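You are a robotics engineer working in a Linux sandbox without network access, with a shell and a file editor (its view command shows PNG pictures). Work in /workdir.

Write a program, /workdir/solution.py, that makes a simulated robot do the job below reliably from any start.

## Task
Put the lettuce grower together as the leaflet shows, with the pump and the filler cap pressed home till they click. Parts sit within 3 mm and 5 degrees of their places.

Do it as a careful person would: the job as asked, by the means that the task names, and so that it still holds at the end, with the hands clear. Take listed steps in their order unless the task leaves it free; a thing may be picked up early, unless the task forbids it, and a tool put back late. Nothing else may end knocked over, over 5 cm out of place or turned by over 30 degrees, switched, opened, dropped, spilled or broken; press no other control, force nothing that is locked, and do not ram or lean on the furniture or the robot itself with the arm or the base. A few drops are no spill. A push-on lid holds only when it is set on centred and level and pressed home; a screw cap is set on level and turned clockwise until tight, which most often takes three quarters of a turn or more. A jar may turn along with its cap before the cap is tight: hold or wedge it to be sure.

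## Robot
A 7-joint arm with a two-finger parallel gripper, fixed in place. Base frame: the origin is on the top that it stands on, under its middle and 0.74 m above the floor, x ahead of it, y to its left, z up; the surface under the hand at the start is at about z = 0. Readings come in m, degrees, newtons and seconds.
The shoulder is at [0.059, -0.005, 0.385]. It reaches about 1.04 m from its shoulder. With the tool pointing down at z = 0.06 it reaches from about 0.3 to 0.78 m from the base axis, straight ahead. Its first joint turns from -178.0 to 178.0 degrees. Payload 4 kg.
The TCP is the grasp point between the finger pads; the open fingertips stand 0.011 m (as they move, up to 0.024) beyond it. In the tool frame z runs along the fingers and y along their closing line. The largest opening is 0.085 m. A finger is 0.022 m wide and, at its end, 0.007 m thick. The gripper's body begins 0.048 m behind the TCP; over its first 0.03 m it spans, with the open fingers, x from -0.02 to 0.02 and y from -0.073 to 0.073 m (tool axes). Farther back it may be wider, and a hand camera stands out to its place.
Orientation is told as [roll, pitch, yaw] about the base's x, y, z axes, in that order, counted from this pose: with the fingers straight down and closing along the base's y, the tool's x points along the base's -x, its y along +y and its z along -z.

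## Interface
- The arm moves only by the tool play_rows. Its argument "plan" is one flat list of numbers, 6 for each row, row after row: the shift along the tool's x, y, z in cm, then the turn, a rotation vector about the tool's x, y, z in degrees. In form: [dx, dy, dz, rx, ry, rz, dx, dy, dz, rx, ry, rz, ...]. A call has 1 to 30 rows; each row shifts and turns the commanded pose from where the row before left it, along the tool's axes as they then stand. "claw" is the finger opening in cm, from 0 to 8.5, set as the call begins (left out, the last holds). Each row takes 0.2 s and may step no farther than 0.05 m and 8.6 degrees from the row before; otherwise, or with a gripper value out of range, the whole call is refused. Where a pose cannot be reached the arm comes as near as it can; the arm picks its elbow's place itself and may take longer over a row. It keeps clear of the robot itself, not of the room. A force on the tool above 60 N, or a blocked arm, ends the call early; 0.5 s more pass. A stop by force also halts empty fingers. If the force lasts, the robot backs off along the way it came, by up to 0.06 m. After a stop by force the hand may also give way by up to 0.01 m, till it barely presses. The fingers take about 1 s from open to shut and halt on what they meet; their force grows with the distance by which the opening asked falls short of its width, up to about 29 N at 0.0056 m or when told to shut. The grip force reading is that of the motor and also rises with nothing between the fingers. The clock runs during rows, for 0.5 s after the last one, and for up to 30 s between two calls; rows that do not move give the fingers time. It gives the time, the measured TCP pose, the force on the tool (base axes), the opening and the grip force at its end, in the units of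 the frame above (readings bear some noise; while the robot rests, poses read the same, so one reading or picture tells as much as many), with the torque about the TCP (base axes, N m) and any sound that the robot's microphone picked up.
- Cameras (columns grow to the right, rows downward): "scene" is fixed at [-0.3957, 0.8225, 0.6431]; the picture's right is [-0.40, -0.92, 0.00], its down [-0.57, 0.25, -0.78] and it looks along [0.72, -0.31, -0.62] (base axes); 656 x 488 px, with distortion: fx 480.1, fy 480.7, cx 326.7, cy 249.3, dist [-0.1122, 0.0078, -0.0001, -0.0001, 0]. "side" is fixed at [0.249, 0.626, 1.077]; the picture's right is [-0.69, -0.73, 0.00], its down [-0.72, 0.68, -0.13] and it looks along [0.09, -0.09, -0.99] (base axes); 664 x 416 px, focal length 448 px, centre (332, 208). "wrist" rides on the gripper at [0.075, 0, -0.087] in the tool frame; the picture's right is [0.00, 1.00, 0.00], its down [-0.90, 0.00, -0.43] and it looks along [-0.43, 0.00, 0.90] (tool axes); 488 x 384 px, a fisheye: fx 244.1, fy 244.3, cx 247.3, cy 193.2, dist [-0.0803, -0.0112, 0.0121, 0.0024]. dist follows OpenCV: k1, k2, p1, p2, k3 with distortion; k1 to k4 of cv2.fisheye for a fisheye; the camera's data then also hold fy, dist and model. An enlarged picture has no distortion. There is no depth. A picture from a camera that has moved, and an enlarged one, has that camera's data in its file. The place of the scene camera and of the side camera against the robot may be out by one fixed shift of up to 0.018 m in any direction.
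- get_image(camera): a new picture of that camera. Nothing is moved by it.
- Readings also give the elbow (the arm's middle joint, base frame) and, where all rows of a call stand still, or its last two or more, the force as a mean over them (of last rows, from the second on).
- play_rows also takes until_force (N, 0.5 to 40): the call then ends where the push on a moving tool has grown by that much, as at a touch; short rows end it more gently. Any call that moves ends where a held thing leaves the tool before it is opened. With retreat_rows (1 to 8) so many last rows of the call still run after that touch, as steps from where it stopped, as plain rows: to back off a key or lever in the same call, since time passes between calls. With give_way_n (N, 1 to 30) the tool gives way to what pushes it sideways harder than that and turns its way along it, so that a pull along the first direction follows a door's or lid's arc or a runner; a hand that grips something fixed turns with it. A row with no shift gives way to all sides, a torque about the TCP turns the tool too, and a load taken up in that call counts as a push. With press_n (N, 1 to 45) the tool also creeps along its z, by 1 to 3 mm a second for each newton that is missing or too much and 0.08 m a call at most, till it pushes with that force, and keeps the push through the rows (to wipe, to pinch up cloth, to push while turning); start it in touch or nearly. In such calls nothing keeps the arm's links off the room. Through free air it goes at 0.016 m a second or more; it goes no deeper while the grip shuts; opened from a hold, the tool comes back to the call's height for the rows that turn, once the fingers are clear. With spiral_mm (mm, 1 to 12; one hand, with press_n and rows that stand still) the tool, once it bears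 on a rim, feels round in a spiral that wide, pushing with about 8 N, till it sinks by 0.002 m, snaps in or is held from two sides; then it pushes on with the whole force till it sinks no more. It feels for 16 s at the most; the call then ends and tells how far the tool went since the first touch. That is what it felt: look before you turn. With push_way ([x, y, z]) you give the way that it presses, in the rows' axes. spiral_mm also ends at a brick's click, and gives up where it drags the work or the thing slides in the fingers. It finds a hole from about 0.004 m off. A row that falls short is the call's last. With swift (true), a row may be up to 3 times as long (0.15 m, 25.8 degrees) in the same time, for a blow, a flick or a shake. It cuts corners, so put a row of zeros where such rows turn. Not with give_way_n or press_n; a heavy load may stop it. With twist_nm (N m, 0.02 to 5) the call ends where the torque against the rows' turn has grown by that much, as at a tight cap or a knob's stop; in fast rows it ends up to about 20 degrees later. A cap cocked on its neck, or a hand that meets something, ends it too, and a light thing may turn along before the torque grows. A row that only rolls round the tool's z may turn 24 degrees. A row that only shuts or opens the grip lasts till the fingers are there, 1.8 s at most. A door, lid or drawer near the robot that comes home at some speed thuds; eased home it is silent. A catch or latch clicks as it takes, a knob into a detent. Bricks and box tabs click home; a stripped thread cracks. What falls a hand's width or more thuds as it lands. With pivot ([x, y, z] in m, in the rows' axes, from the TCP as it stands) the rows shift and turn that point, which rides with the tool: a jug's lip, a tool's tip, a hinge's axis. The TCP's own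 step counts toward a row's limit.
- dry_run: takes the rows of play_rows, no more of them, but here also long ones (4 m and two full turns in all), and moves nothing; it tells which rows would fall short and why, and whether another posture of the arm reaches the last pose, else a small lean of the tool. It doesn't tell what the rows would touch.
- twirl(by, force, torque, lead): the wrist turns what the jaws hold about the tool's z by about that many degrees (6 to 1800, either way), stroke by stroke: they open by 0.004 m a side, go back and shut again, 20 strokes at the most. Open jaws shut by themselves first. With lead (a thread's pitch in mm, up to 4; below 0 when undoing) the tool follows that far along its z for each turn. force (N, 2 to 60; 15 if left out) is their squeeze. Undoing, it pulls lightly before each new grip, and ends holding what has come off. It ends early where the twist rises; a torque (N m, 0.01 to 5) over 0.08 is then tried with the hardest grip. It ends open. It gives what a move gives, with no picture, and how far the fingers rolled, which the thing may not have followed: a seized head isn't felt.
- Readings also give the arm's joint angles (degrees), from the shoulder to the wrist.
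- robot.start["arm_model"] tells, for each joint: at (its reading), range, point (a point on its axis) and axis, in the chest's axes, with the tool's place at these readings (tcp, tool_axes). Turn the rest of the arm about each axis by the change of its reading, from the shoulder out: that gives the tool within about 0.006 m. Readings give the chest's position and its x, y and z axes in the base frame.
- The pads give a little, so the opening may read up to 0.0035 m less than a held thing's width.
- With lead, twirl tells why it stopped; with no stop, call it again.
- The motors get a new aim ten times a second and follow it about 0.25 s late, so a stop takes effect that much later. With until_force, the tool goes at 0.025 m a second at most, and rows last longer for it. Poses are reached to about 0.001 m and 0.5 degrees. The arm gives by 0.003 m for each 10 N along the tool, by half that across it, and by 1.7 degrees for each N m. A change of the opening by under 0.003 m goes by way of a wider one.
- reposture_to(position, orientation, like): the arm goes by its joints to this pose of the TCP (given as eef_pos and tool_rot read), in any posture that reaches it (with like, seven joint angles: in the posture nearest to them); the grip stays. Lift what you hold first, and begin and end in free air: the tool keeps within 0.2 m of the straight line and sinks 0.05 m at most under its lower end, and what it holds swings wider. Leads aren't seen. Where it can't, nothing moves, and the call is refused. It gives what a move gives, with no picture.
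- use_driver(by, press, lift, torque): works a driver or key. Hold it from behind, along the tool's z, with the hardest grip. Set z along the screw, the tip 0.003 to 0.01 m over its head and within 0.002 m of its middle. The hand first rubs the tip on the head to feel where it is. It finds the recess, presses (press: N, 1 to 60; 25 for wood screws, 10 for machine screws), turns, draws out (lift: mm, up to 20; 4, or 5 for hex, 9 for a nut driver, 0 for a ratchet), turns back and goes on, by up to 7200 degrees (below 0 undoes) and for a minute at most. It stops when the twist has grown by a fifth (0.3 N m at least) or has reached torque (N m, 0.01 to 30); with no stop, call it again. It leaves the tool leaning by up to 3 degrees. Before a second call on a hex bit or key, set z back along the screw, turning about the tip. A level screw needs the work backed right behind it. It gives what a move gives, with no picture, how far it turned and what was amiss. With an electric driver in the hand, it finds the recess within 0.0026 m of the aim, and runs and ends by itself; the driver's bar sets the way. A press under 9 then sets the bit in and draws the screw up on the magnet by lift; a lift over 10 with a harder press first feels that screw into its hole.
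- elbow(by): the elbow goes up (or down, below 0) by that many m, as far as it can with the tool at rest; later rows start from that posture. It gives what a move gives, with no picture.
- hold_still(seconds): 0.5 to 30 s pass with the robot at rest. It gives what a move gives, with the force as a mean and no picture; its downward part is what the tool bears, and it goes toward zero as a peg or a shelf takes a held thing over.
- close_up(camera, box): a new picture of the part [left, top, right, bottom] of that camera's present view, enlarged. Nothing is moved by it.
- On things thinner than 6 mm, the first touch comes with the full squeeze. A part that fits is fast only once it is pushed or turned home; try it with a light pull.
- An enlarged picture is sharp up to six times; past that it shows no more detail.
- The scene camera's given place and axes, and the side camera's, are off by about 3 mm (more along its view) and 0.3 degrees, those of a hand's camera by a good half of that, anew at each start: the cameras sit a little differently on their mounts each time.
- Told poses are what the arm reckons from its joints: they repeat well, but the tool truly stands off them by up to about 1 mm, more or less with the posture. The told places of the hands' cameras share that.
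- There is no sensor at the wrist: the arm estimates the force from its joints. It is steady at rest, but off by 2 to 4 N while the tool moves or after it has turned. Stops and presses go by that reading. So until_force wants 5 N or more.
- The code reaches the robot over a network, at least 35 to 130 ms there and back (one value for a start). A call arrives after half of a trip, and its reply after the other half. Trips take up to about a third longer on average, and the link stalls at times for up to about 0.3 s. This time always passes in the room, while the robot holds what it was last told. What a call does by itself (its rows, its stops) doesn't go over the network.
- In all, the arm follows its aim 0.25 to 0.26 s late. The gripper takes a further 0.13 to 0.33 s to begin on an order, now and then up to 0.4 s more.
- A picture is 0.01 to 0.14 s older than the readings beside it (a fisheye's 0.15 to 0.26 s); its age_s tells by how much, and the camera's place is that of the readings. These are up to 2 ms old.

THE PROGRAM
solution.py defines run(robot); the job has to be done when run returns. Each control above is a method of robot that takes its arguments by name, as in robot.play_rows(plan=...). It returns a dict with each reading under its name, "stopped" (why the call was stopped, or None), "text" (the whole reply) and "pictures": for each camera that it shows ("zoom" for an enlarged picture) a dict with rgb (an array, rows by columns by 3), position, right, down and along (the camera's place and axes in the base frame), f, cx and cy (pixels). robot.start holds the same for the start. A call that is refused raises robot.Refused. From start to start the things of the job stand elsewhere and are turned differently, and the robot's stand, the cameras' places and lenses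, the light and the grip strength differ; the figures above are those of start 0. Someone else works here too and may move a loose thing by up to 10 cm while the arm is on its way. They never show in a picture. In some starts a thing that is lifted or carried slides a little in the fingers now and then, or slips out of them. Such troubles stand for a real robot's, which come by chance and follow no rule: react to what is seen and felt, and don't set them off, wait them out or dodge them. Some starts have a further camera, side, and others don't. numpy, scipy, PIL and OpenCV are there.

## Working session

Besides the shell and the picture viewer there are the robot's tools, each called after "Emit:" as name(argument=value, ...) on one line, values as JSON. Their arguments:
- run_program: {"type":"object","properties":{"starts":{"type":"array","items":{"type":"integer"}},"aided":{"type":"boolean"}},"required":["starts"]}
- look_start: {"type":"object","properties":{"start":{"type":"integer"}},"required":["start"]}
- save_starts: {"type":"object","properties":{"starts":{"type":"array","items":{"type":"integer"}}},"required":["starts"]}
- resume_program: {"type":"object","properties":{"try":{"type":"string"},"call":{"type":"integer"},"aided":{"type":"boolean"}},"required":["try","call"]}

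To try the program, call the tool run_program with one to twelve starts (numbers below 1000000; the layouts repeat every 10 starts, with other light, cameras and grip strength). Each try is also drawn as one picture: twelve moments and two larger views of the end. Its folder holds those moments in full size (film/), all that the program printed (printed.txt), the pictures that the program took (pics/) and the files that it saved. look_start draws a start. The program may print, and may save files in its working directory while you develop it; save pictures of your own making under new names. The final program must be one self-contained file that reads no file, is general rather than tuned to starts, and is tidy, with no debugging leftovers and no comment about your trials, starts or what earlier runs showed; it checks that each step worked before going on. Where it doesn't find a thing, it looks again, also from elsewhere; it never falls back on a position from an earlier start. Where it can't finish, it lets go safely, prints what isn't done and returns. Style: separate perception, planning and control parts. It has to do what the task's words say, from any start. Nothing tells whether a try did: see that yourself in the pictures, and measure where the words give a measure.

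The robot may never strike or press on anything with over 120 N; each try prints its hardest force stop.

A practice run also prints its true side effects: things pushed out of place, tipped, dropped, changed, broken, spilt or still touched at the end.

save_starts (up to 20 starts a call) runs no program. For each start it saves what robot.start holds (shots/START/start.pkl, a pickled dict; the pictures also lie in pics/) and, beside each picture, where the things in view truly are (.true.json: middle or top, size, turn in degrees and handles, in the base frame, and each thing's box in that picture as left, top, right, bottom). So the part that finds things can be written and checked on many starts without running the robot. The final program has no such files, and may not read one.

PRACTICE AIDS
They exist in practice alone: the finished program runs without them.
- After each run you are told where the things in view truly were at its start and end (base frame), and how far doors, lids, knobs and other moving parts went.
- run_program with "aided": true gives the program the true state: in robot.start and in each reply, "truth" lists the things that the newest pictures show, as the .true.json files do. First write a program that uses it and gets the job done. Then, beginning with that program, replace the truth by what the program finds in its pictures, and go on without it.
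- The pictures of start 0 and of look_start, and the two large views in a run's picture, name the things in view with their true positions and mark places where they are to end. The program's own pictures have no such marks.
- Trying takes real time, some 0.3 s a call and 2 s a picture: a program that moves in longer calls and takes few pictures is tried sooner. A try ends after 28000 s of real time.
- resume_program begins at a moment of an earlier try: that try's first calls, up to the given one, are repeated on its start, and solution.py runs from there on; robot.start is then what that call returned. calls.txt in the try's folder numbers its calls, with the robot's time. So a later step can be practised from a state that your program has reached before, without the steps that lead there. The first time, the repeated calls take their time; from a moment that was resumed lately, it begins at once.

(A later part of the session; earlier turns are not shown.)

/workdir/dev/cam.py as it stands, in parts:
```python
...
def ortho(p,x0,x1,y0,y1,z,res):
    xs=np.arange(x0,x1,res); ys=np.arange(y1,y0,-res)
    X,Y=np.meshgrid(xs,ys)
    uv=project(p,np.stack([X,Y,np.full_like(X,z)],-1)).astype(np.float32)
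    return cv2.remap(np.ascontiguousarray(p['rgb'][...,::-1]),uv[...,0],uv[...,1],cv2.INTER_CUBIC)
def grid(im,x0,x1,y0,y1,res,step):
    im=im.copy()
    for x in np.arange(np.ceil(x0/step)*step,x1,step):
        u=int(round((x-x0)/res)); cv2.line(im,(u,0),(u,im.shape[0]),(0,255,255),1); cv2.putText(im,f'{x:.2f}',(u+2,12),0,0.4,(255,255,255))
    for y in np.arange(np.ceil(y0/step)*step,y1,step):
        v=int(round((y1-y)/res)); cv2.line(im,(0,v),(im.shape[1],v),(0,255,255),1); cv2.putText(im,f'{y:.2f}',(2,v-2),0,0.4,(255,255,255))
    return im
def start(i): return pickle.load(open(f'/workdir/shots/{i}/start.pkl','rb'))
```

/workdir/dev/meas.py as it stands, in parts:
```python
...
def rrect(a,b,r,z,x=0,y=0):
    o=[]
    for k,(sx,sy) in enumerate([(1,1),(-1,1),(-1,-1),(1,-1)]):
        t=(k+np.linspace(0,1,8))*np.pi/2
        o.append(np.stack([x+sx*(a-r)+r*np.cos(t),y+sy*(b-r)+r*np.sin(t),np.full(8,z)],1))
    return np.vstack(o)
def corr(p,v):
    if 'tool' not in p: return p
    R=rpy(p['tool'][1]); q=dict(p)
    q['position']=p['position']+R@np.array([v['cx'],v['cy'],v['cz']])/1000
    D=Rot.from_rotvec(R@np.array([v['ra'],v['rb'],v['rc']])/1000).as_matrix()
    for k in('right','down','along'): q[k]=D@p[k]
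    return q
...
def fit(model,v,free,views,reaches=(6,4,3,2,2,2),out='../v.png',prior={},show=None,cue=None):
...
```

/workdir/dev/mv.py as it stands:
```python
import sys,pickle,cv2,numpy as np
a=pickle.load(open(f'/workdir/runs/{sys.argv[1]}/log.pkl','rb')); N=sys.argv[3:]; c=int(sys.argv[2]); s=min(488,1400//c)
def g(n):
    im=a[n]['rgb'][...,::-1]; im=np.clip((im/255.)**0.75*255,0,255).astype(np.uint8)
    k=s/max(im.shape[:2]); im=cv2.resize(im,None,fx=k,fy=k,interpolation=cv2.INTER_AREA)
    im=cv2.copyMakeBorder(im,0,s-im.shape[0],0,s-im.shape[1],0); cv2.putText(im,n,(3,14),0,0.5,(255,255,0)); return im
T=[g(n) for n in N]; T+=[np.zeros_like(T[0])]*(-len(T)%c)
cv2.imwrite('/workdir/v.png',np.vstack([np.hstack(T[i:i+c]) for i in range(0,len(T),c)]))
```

View /workdir/start0/pics/000_scene.png

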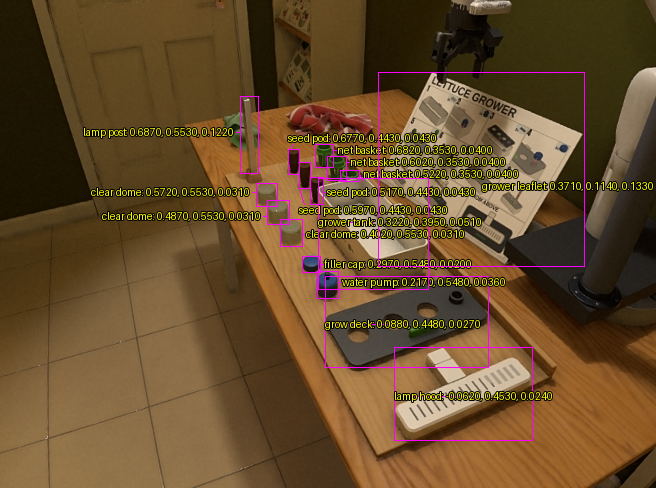

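```bash
cd /workdir; python3 - <<'E'
import pickle,numpy as np,json
s=pickle.load(open('shots/0/start.pkl','rb'))
print({k:(v if k not in('pictures','text') else None) for k,v in s.items()})
print({k:v for k,v in s['pictures']['wrist'].items() if k!='rgb'})
for r in ['004_start0','005_start0','007_start0','008_start0','010_start0']:
    a=pickle.load(open(f'runs/{r}/log.pkl','rb')); print(r,' '.join(a.keys()))
print(json.dumps(json.load(open('shots/1/pics/000_scene.true.json')))[:1500])
for i in range(20):
    s=pickle.load(open(f'shots/{i}/start.pkl','rb')); print(i,s['eef_pos'],list(s['pictures']),s['pictures']['wrist']['rgb'].shape,round(s['pictures']['wrist']['f']),s['chest position'])
E
cd dev; python3 mv.py 004_start0 3 $(python3 -c "
import pickle;a=pickle.load(open('../runs/004_start0/log.pkl','rb'));print(' '.join([k for k,p in a.items() if p['f']<300][:6]))")
```

```text
{'stopped': None, 'text': None, 'time_s': 0.0, 'eef_pos': [0.4173, 0.15, 0.3168], 'tool_rot': [0.0, 0.0, 0.1], 'contact_force': [0.0, 0.0, 0.0], 'wrist_torque': [0.0, 0.0, 0.0], 'width': 0.0851, 'finger_force': 0.0, 'joint angles': [-12.2, 23.2, -47.5, 103.5, 19.3, 61.8, 137.8], 'elbow': [0.2159, -0.041, 0.7731], 'chest position': [-0.0, 0.0, 0.3847], 'chest axes': [[1.0, 0.0004, 0.0], [-0.0004, 1.0, 0.0], [0.0, 0.0, 1.0]], 'pictures': None, 'arm_model': {'at': [-12.22, 23.22, -47.5, 103.51, 19.27, 61.78, 137.76], 'range': [[-175.0, 175.0], [-126.0, 126.0], [-175.0, 175.0], [2.0, 145.0], [-175.0, 175.0], [-117.0, 117.0], [-175.0, 175.0]], 'point': [[0.06, 0.0, -0.1283], [0.0589, -0.0053, 0.0], [0.1386, -0.029, 0.1934], [0.2163, -0.0415, 0.3886], [0.3489, 0.0871, 0.2917], [0.4178, 0.15, 0.2415], [0.4175, 0.1501, 0.0741]], 'axis': [[0.0, 0.0, 1.0], [0.2116, 0.9774, 0.0], [-0.3854, 0.0834, -0.919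], [-0.5193, 0.8036, 0.2907], [-0.6517, -0.5924, 0.4737], [-0.6727, 0.74, 0.0], [0.0006, 0.0005, 1.0]], 'slides': [False, False, False, False, False, False, False], 'tcp': [0.4175, 0.15, -0.068], 'tool_axes': [[-1.0, -0.0005, 0.0006], [-0.0005, 1.0, -0.0005], [-0.0006, -0.0005, -1.0]]}}
{'position': array([0.3428, 0.1497, 0.4041]), 'right': array([-7.0e-04,  1.0e+00,  1.2e-03]), 'down': array([9.034e-01, 1.000e-04, 4.288e-01]), 'along': array([ 0.4288,  0.0014, -0.9034]), 'f': 244.1, 'cx': 247.3, 'cy': 193.2, 'fy': 244.3, 'dist': array([-0.0803, -0.0112,  0.0121,  0.0024]), 'model': 'fisheye', 'age_s': 0.22}
004_start0 survey0 survey1 tank0 tank0_z ring0 ring0_z socket0 socket0_z tank90 tank90_z ring90 ring90_z socket90 socket90_z pump90 pump90_z cap90 cap90_z dome90 dome90_z pod90 pod90_z basket90 basket90_z pump0 pump0_z cap0 cap0_z dome0 dome0_z pod0 pod0_z basket0 basket0_z deck90 deck90_z deckh90 deckf90 hood90 hood90_z hoodn90 deck180 deck180_z deckh180 deckf180 hood180 hood180_z hoodn180
005_start0 tank90 tank0 tank-90 tank-179 tankb-179 tankb-90 tankb0 tankb90 ring90 ring90_z ring0 ring0_z ring-90 ring-90_z socket-90 socket-90_z socket0 socket0_z socket90 socket90_z pump60 pump60_z pump-30 pump-30_z pump-120 pump-120_z cap-120 cap-120_z cap-30 cap-30_z cap60 cap60_z dome60 dome60_z dome-30 dome-30_z dome-120 dome-120_z pod-120 pod-120_z pod-30 pod-30_z pod60 pod60_z basket60 basket60_z basket-30 basket-30_z basket-120 basket-120_z deck-90 deck-90_h deck-90_f deck-90_o deck0 deck0_h deck0_f deck0_o deck90 deck90_h deck90_f deck90_o hood90 hood90_n hood0 hood0_n hood-90 hood-90_n post0.12 post0.12_t post0.12_b post0.06 post0.06_t post0.06_b
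007_start0 pump_pre pump_prez pump_grip pump_gripz pump_held pump_heldz pump_done pump_donez deck_pre deck_prez deck_grip deck_gripz deck_held deck_heldz deck_done deck_donez cap_pre cap_prez cap_grip cap_gripz cap_held cap_heldz cap_done cap_donez
008_start0 basket0_pre basket0_prez basket0_grip basket0_gripz basket0_held basket0_heldz basket0_done basket0_donez basket1_pre basket1_prez basket1_grip basket1_gripz basket1_held basket1_heldz basket1_done basket1_donez basket2_pre basket2_prez basket2_grip basket2_gripz basket2_held basket2_heldz basket2_done basket2_donez pod0_pre pod0_prez pod0_grip pod0_gripz pod0_held pod0_heldz pod0_done pod0_donez pod1_pre pod1_prez pod1_grip pod1_gripz pod1_held pod1_heldz pod1_done pod1_donez pod2_pre pod2_prez pod2_grip pod2_gripz pod2_held pod2_heldz pod2_done pod2_donez dome0_pre dome0_prez dome0_grip dome0_gripz dome0_held dome0_heldz dome0_done dome0_donez dome1_pre dome1_prez dome1_grip dome1_gripz dome1_held dome1_heldz dome1_done dome1_donez dome2_pre dome2_prez dome2_grip dome2_gripz dome2_held dome2_heldz dome2_done dome2_donez
010_start0 post_pre post_prez post_grip post_gripz post_up post_upz post_held post_heldz post_heldt post_done top90 top90z top-90 top-90z hood_pre hood_prez hood_grip hood_gripz hood_up hood_held hood_heldz hood_done
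{"time_s": 0.0, "things": [{"name": "grow deck", "centre": [0.138, 0.298, 0.027], "size": [0.28, 0.124, 0.03], "yaw": -90.0, "tilt": 0, "foot_top_z": [0.012, 0.042], "box": [212, 171, 337, 213]}, {"name": "net basket", "centre": [0.572, 0.203, 0.04], "size": [0.048, 0.048, 0.055], "yaw": -180.0, "tilt": 0, "foot_top_z": [0.012, 0.067], "box": [218, 317, 248, 354]}, {"name": "seed pod", "centre": [0.567, 0.293, 0.043], "size": [0.03, 0.03, 0.062], "yaw": -180.0, "tilt": 0, "foot_top_z": [0.012, 0.074], "box": [278, 309, 297, 343]}, {"name": "clear dome", "centre": [0.452, 0.403, 0.031], "size": [0.048, 0.048, 0.038], "yaw": -180.0, "tilt": 0, "foot_top_z": [0.012, 0.05], "box": [329, 263, 355, 293]}, {"name": "net basket", "centre": [0.652, 0.203, 0.04], "size": [0.048, 0.048, 0.055], "yaw": -180.0, "tilt": 0, "foot_top_z": [0.012, 0.067], "box": [217, 357, 250, 396]}, {"name": "seed pod", "centre": [0.647, 0.293, 0.043], "size": [0.03, 0.03, 0.062], "yaw": -180.0, "tilt": 0, "foot_top_z": [0.012, 0.074], "box": [283, 348, 303, 384]}, {"name": "clear dome", "centre": [0.537, 0.403, 0.031], "size": [0.048, 0.048, 0.038], "yaw": -180.0, "tilt": 0, "foot_top_z": [0.012, 0.05], "box": [337, 295, 365, 329]}, {"name": "net basket", "centre": [0.732, 0.203, 0.04], "size": [0.048, 0.048, 0.055], "yaw": -180.0, "tilt": 0, "foot_top_z": [0.012, 0.067], "box": [217, 403, 253, 444]}, {"name": "seed pod", "centre": [0.727, 0.293, 0.043], "size": [0.03, 0.03, 0.062], "yaw": -180.0, "tilt": 
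0 [0.4173, 0.15, 0.3168] ['scene', 'wrist', 'side'] (384, 488, 3) 244 [-0.0, 0.0, 0.3847]
1 [0.3175, 0.3862, 0.264] ['scene', 'wrist', 'side'] (384, 488, 3) 244 [0.0, 0.0001, 0.3849]
2 [0.401, 0.3031, 0.315] ['scene', 'wrist', 'side'] (384, 488, 3) 244 [-0.0, 0.0, 0.3847]
3 [0.4669, 0.2781, 0.3309] ['scene', 'wrist', 'side'] (384, 488, 3) 244 [-0.0001, 0.0001, 0.3847]
4 [0.4484, 0.1025, 0.3727] ['scene', 'wrist', 'side'] (384, 488, 3) 244 [0.0002, 0.0, 0.3848]
5 [0.4362, 0.2536, 0.2682] ['scene', 'wrist', 'side'] (384, 488, 3) 244 [-0.0, 0.0, 0.3849]
6 [0.0995, 0.4485, 0.3458] ['scene', 'wrist', 'side'] (384, 488, 3) 244 [-0.0, -0.0001, 0.3849]
7 [0.3312, 0.3831, 0.3014] ['scene', 'wrist', 'side'] (384, 488, 3) 244 [-0.0001, 0.0, 0.3849]
8 [0.3143, 0.4433, 0.296] ['scene', 'wrist', 'side'] (384, 488, 3) 244 [0.0, -0.0, 0.3847]
9 [0.3267, 0.433, 0.323] ['scene', 'wrist', 'side'] (384, 488, 3) 244 [0.0001, 0.0, 0.3848]
10 [0.3563, 0.2699, 0.3324] ['scene', 'wrist', 'side'] (384, 488, 3) 244 [0.0, 0.0002, 0.3845]
11 [0.513, 0.2991, 0.294] ['scene', 'wrist', 'side'] (384, 488, 3) 244 [-0.0002, -0.0001, 0.3848]
12 [0.5139, 0.1765, 0.3202] ['scene', 'wrist', 'side'] (384, 488, 3) 244 [0.0001, 0.0002, 0.3847]
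13 [0.5396, 0.0662, 0.2923] ['scene', 'wrist', 'side'] (384, 488, 3) 244 [0.0001, -0.0001, 0.3848]
14 [0.5722, -0.0351, 0.2699] ['scene', 'wrist', 'side'] (384, 488, 3) 244 [0.0001, 0.0, 0.3848]
15 [0.2751, 0.4682, 0.2977] ['scene', 'wrist', 'side'] (384, 488, 3) 244 [-0.0001, 0.0, 0.3848]
16 [0.4298, 0.2765, 0.3734] ['scene', 'wrist', 'side'] (384, 488, 3) 244 [0.0, 0.0001, 0.3848]
17 [0.4868, 0.1356, 0.3545] ['scene', 'wrist', 'side'] (384, 488, 3) 244 [-0.0001, -0.0001, 0.3848]
18 [0.4706, 0.2715, 0.367] ['scene', 'wrist', 'side'] (384, 488, 3) 244 [0.0001, -0.0001, 0.3847]
19 [0.0155, 0.4594, 0.2775] ['scene', 'wrist', 'side'] (384, 488, 3) 244 [0.0, -0.0001, 0.3848]
```

View /workdir/v.png

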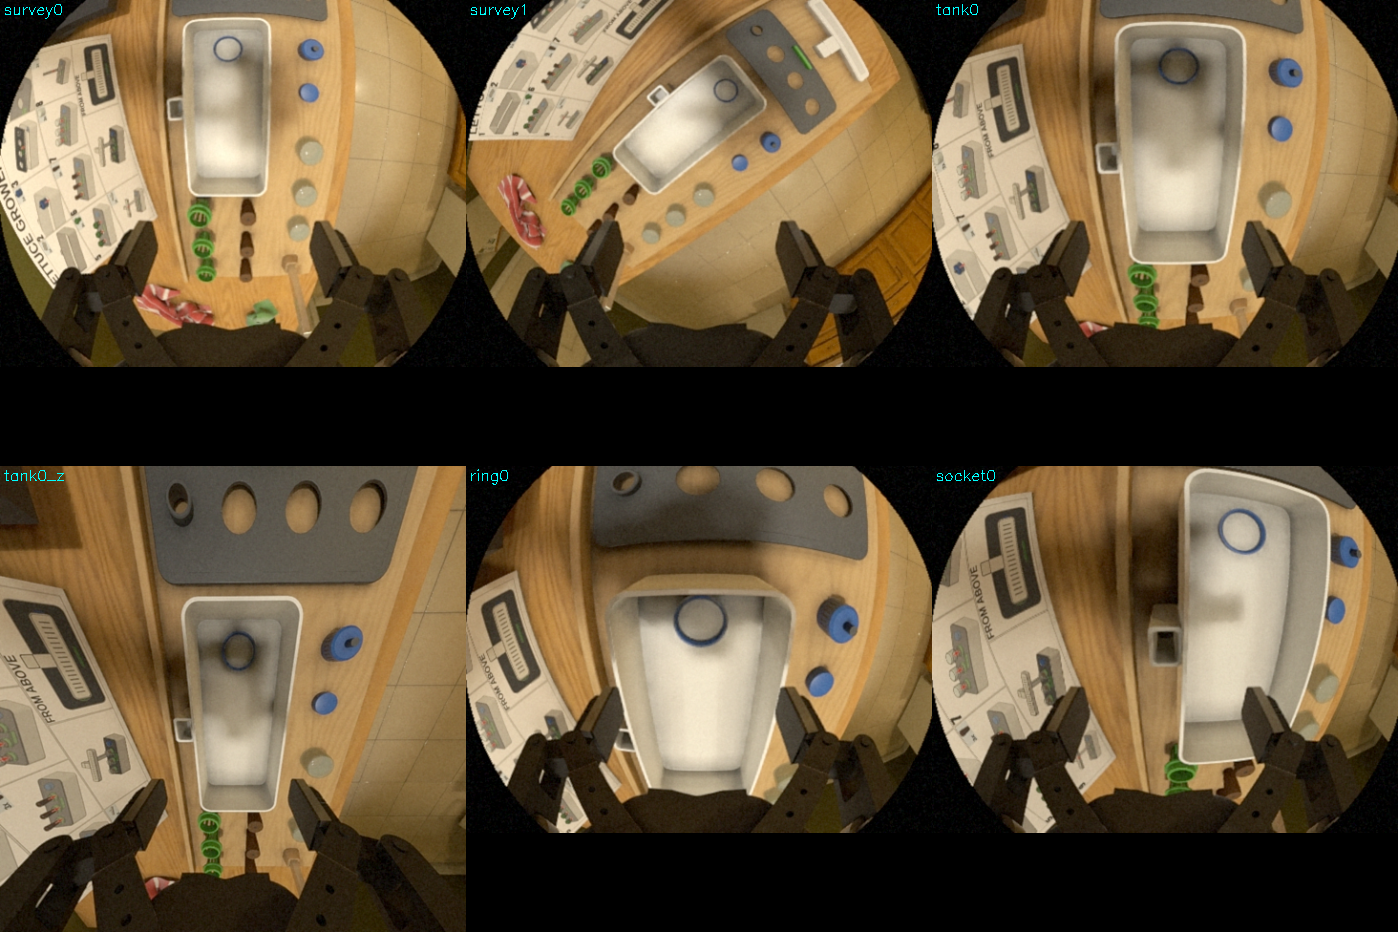

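```bash
cd /workdir/dev; python3 mv.py 007_start0 4 pump_pre pump_grip pump_held pump_done deck_pre deck_grip deck_held deck_done cap_pre cap_grip cap_held cap_done; cp ../v.png ../v1.png; python3 mv.py 008_start0 4 basket1_pre basket1_grip basket1_held basket1_done pod1_pre pod1_grip pod1_held pod1_done dome1_pre dome1_grip dome1_held dome1_done; cp ../v.png ../v2.png;  python3 mv.py 010_start0 4 post_pre post_grip post_held post_heldz post_done top90 hood_pre hood_grip hood_up hood_held hood_heldz hood_done
```

```text
(no output)
```

View /workdir/v1.png

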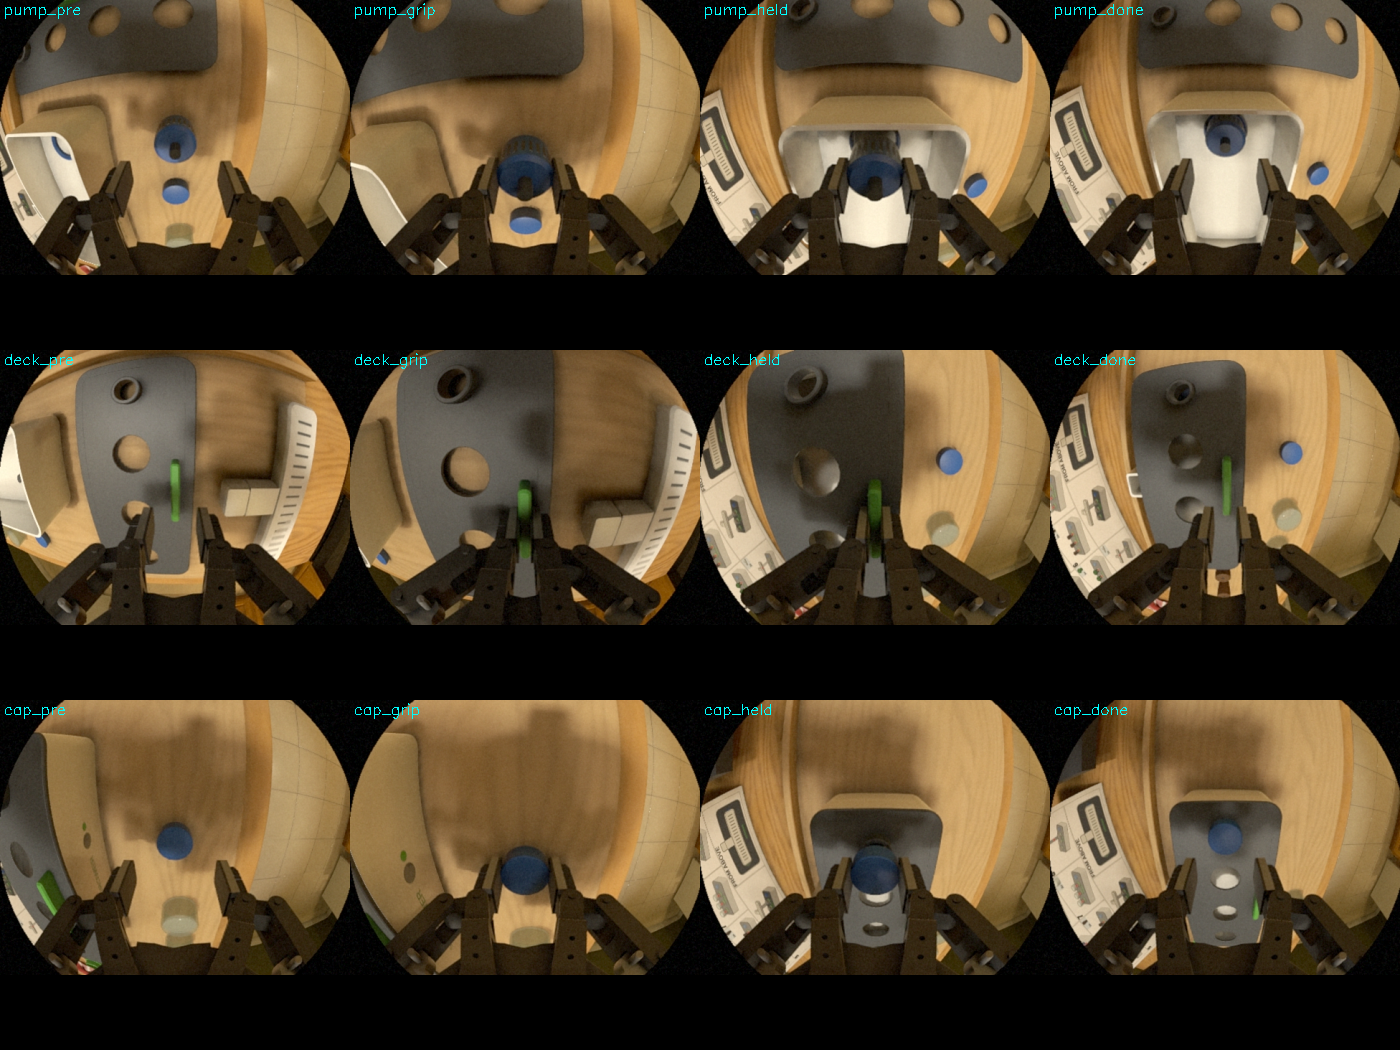

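View /workdir/v2.png

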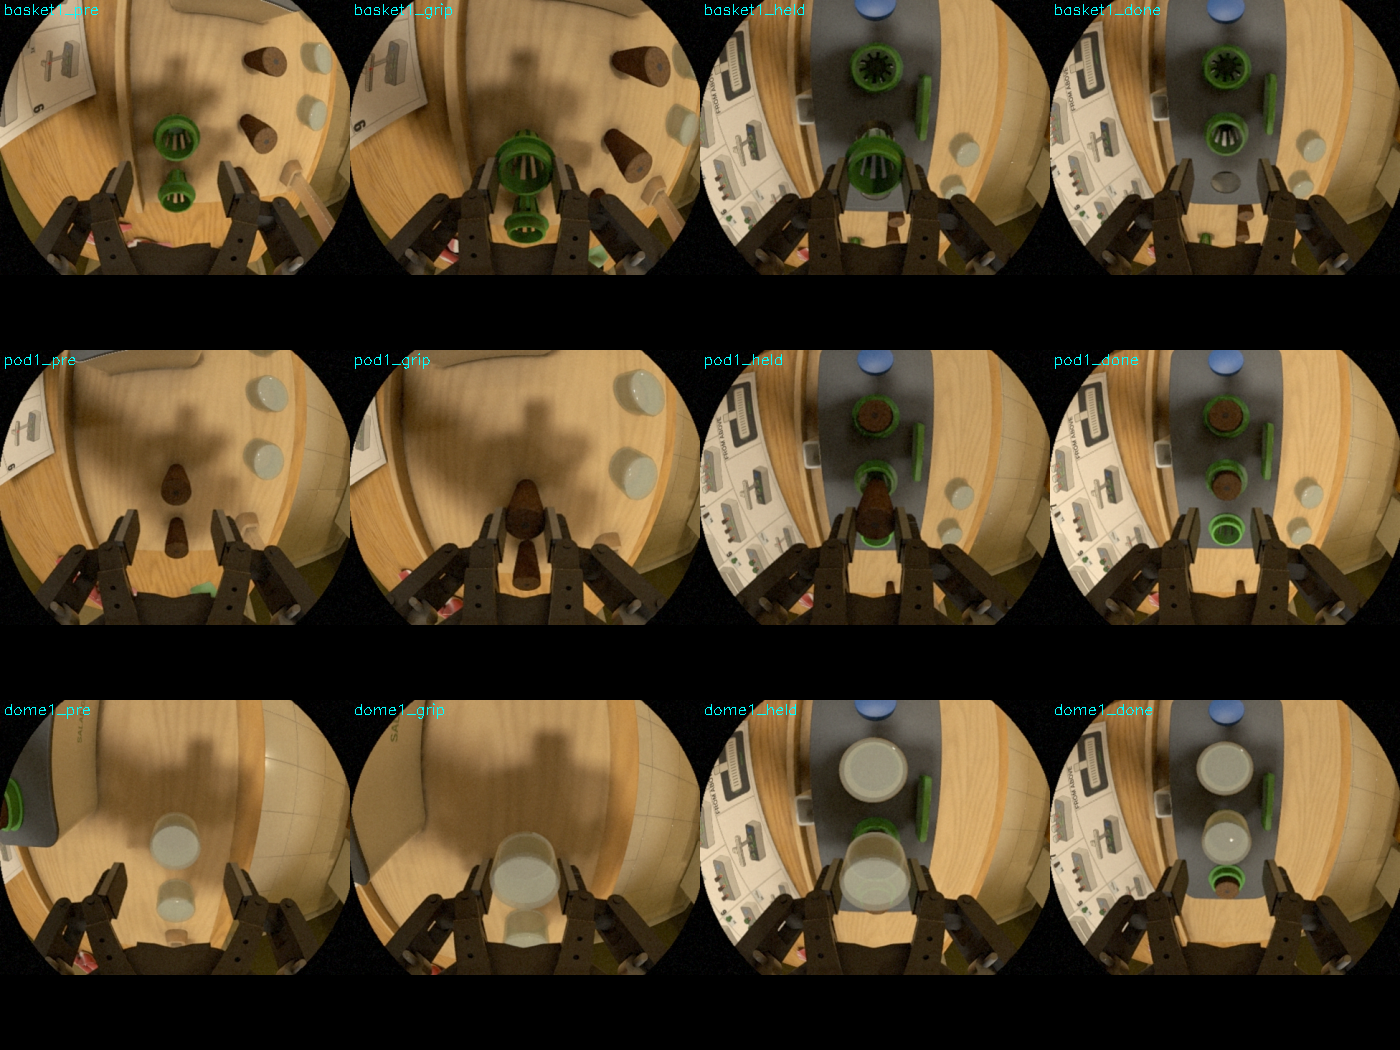

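View /workdir/v.png

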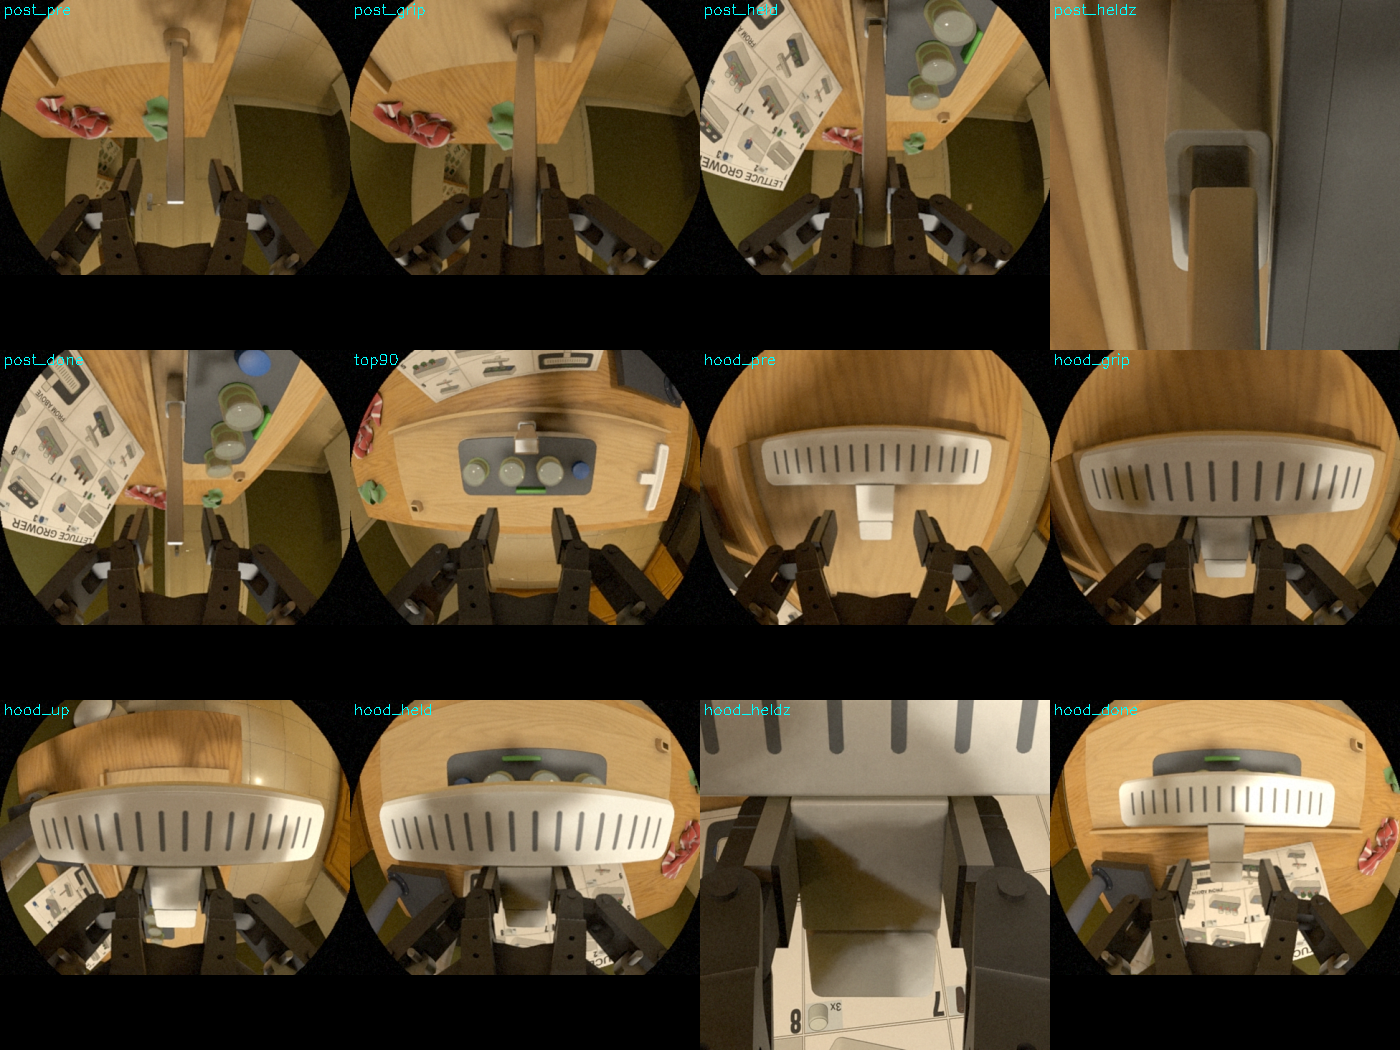

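```bash
cd /workdir/dev; grep -n "pick(\|place(" e3.py e4.py e5.py | grep -v "def " | cut -c1-220; sed -n '/^    A=np/,$p' e4.py | head -40; python3 - <<'E'
import json
for i in range(10):
    T={}
    for c in('scene','side','wrist'):
        for t in json.load(open(f'/workdir/shots/{i}/pics/000_{c}.true.json'))['things']: T[t['name']]=t
    l=T['grower leaflet'];k=T['grower tank']
    print(i,[round(a-b,3) for a,b in zip(l['centre'],k['centre'])],l['size'],l['yaw'],l['tilt'],sorted(set(T)-{'grow deck','net basket','seed pod','clear dome','grower leaflet','grower tank','lamp post','lamp hood','water pump','filler cap'}))
E
python3 - <<'E'
import sys; sys.path.insert(0,'/workdir/dev')
from meas import *
a=pickle.load(open('../runs/005_start0/log.pkl','rb'));b=pickle.load(open('../runs/004_start0/log.pkl','rb'));cam=pickle.load(open('cam0.pkl','rb'))
def hood(v):
    return [rrect(v['w'],v['l'],v['w']*.95,v['h'],x=v['p']*i+v['o'],y=v['oy']) for i in range(-7,8)]
V=[a['hood90'],a['hood0'],a['hood-90'],b['hood90_z'],b['hood180_z']]
v,T=fit(hood,dict(cam,x=-92.5,y=453,yaw=-90,w=1.6,l=15,h=36,p=13.5,o=0,oy=0),'yaw w l h p o oy',V,cue={i:[-1,-1,-1] for i in range(15)},reaches=(4,4,3,3,2,2),show=V[3:])
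im=[ortho(corr(p,cam),-0.14,0.02,0.33,0.58,0.036,0.0004) for p in (b['hood90_z'],b['hood180_z'],a['hood0'])]
cv2.imwrite('../v.png',np.hstack([grid(i,-0.14,0.02,0.33,0.58,0.0004,0.04) for i in im]))
E
```

```text
e3.py:44:    pick('pump',T['water pump'][0],Z,0.012+0.040,R,0.04,0.17,0.015)
e3.py:45:    place('pump',tk(0.098,0,0.02+0.040),R,0.04,0.17,0.015)
e3.py:47:    pick('deck',T['grow deck'][0],np.array([-0.043,-0.007,0]),0.012+0.012+0.024,orient(90),0.008,0.17,0.015)
e3.py:49:    place('deck',tk(0.007,-0.043,0.084+0.036),R,0.008,0.17,0.015,above=0.02)
e3.py:50:    pick('cap',T['filler cap'][0],Z,0.012+0.026,R,0.035,0.18,0.015)
e3.py:51:    place('cap',tk(0.105,0,0.094+0.026),R,0.035,0.18,0.015)
e4.py:44:        pick('basket',A([x,0.353,0.04]),-Rt[:,2]*0.022*A([1,1,0]),0.012+0.0665+t*0.0001,Rt,0.04,0.19,0.025)
e4.py:45:        place('basket',tk(H[i]/1000,0,0.092-0.041+0.0665)-Rt[:,2]*0.022*A([1,1,0]),Rt,0.04,0.19,0.025,above=0.05)
e4.py:47:            if k.startswith('basket_'): a.log[k.replace('basket_',f'basket{i}_')]=a.log.pop(k)
e4.py:50:        pick('pod',A([x,0.443,0.043]),-Rt[:,2]*0.02*A([1,1,0]),0.012+0.075,Rt,0.03,0.21,0.035)
e4.py:51:        place('pod',tk(H[i]/1000,0,0.092-0.041+0.002+0.075)-Rt[:,2]*0.02*A([1,1,0]),Rt,0.03,0.21,0.035,above=0.06)
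e4.py:53:            if k.startswith('pod_'): a.log[k.replace('pod_',f'pod{i}_')]=a.log.pop(k)
e4.py:56:        pick('dome',A([x,0.553,0.031]),-Rt[:,2]*0.01*A([1,1,0]),0.012+0.036,Rt,0.048,0.19,0.017)
e4.py:57:        place('dome',tk(H[i]/1000,0,0.094+0.036)-Rt[:,2]*0.01*A([1,1,0]),Rt,0.048,0.19,0.017,above=0.035)
e4.py:59:            if k.startswith('dome_'): a.log[k.replace('dome_',f'dome{i}_')]=a.log.pop(k)
e5.py:62:    pick('hood',h,A([-0.0305+0.038,0,0]),0.012+0.003+0.0227,R,0.034,0.2,0.015)
0 [0.049, -0.281, 0.082] [0.42, 0.193, 0.265] -169.0 0 []
yaw=-89.84(0.04) w=1.89(0.07) l=11.64(0.05) h=37.62(0.13) p=13.51(0.01) o=-0.11(0.06) oy=-0.34(0.06) med 0.75 1895Traceback (most recent call last):
  File "<stdin>", line 6, in <module>
KeyError: 'grower leaflet'
```

View /workdir/v.png

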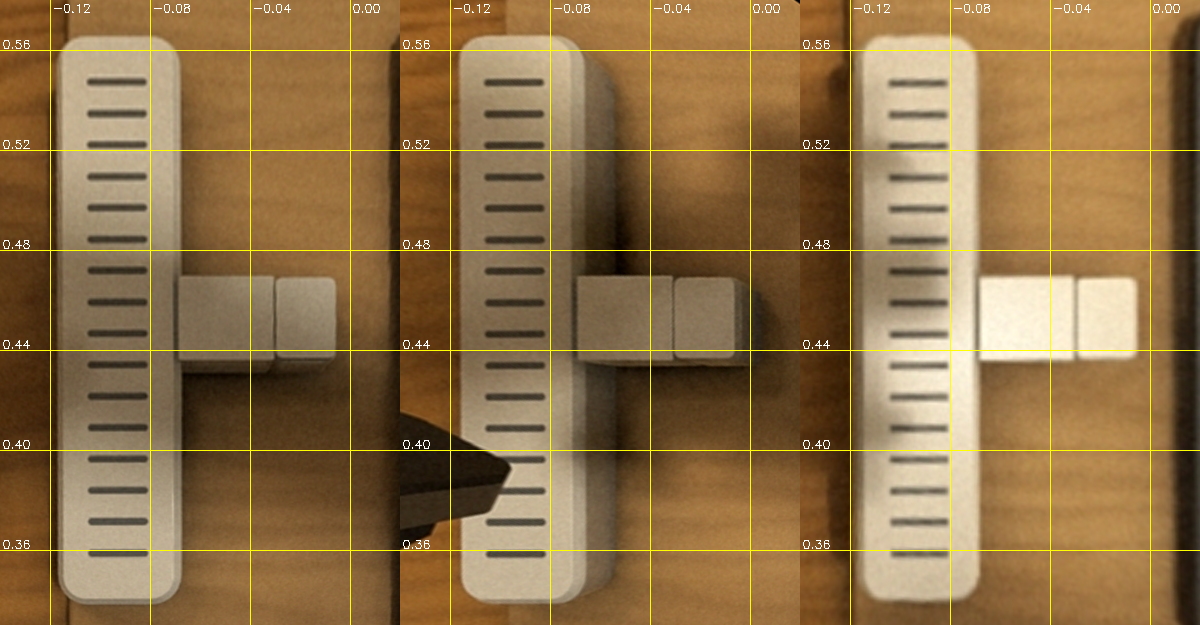

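```bash
cd /workdir/dev; python3 - <<'E'
import json,glob
for i in range(20):
    T={}
    for f in glob.glob(f'/workdir/shots/{i}/pics/*.true.json'):
        for t in json.load(open(f))['things']: T[t['name']]=t
    l=T.get('grower leaflet');k=T['grower tank']
    print(i,l and ([round(a-b,3) for a,b in zip(l['centre'],k['centre'])],l['size'],l['yaw']),sorted(set(T)-{'grow deck','net basket','seed pod','clear dome','grower leaflet','grower tank','lamp post','lamp hood','water pump','filler cap'}))
E
python3 - <<'E'
import sys; sys.path.insert(0,'/workdir/dev')
from meas import *
a=pickle.load(open('../runs/005_start0/log.pkl','rb'));b=pickle.load(open('../runs/004_start0/log.pkl','rb'));cam=pickle.load(open('cam0.pkl','rb'))
def hood(v):
    return [rrect(v['w'],v['l'],v['w']*.95,v['h'],x=v['p']*(i+.5)+v['o'],y=v['oy']) for i in range(-8,8)]
V=[a['hood90'],a['hood0'],a['hood-90'],b['hood90_z'],b['hood180_z']]
v,T=fit(hood,dict(cam,x=-92.5,y=453,yaw=-90,w=1.5,l=12,h=36,p=12.55,o=0,oy=0),'yaw w l h p o oy',V,cue={i:[-1,-1,-1] for i in range(16)},reaches=(4,4,3,3,2,2),show=V[3:])
v,T=fit(lambda v:[rrect(v['a'],v['b'],v['r'],v['h'])],dict(cam,x=-92.5,y=453,yaw=-90,a=112,b=22,r=9,h=36),'x y a b r h',V,cue={0:[0,0,1]},reaches=(3,3,2,2),show=V[3:])
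v,T=fit(lambda v:[rrect(v['a'],v['b'],v['r'],v['h'],y=v['o'])],dict(cam,x=-92.5,y=453,yaw=-90,a=16,b=12,r=3,h=36,o=75),'a b r h o',V+[a['hood90_n'],a['hood0_n'],a['hood-90_n']],cue={0:[0,0,1]},reaches=(3,3,2,2),show=V[3:])
E
```

```text
0 ([0.049, -0.281, 0.082], [0.42, 0.193, 0.265], -169.0) []
1 None ['grower board']
2 ([0.064, -0.287, 0.082], [0.42, 0.193, 0.265], 167.0) []
3 None ['grower board']
4 ([0.072, -0.298, 0.082], [0.42, 0.193, 0.265], -174.0) []
5 None ['grower board']
yaw=-89.84(0.03) w=1.38(0.03) l=11.55(0.03) h=37.42(0.07) p=12.48(0.01) o=0.38(0.03) oy=-0.40(0.03) med 0.25 3191
x=-92.93(0.08) y=452.93(0.12) a=112.10(0.15) b=22.29(0.07) r=9.02(0.49) h=37.02(0.16) med 0.29 579
a=15.99(0.03) b=11.99(0.02) r=3.08(0.12) h=36.54(0.06) o=74.85(0.02) med 0.26 636Traceback (most recent call last):
  File "<stdin>", line 6, in <module>
KeyError: 'grower tank'
```

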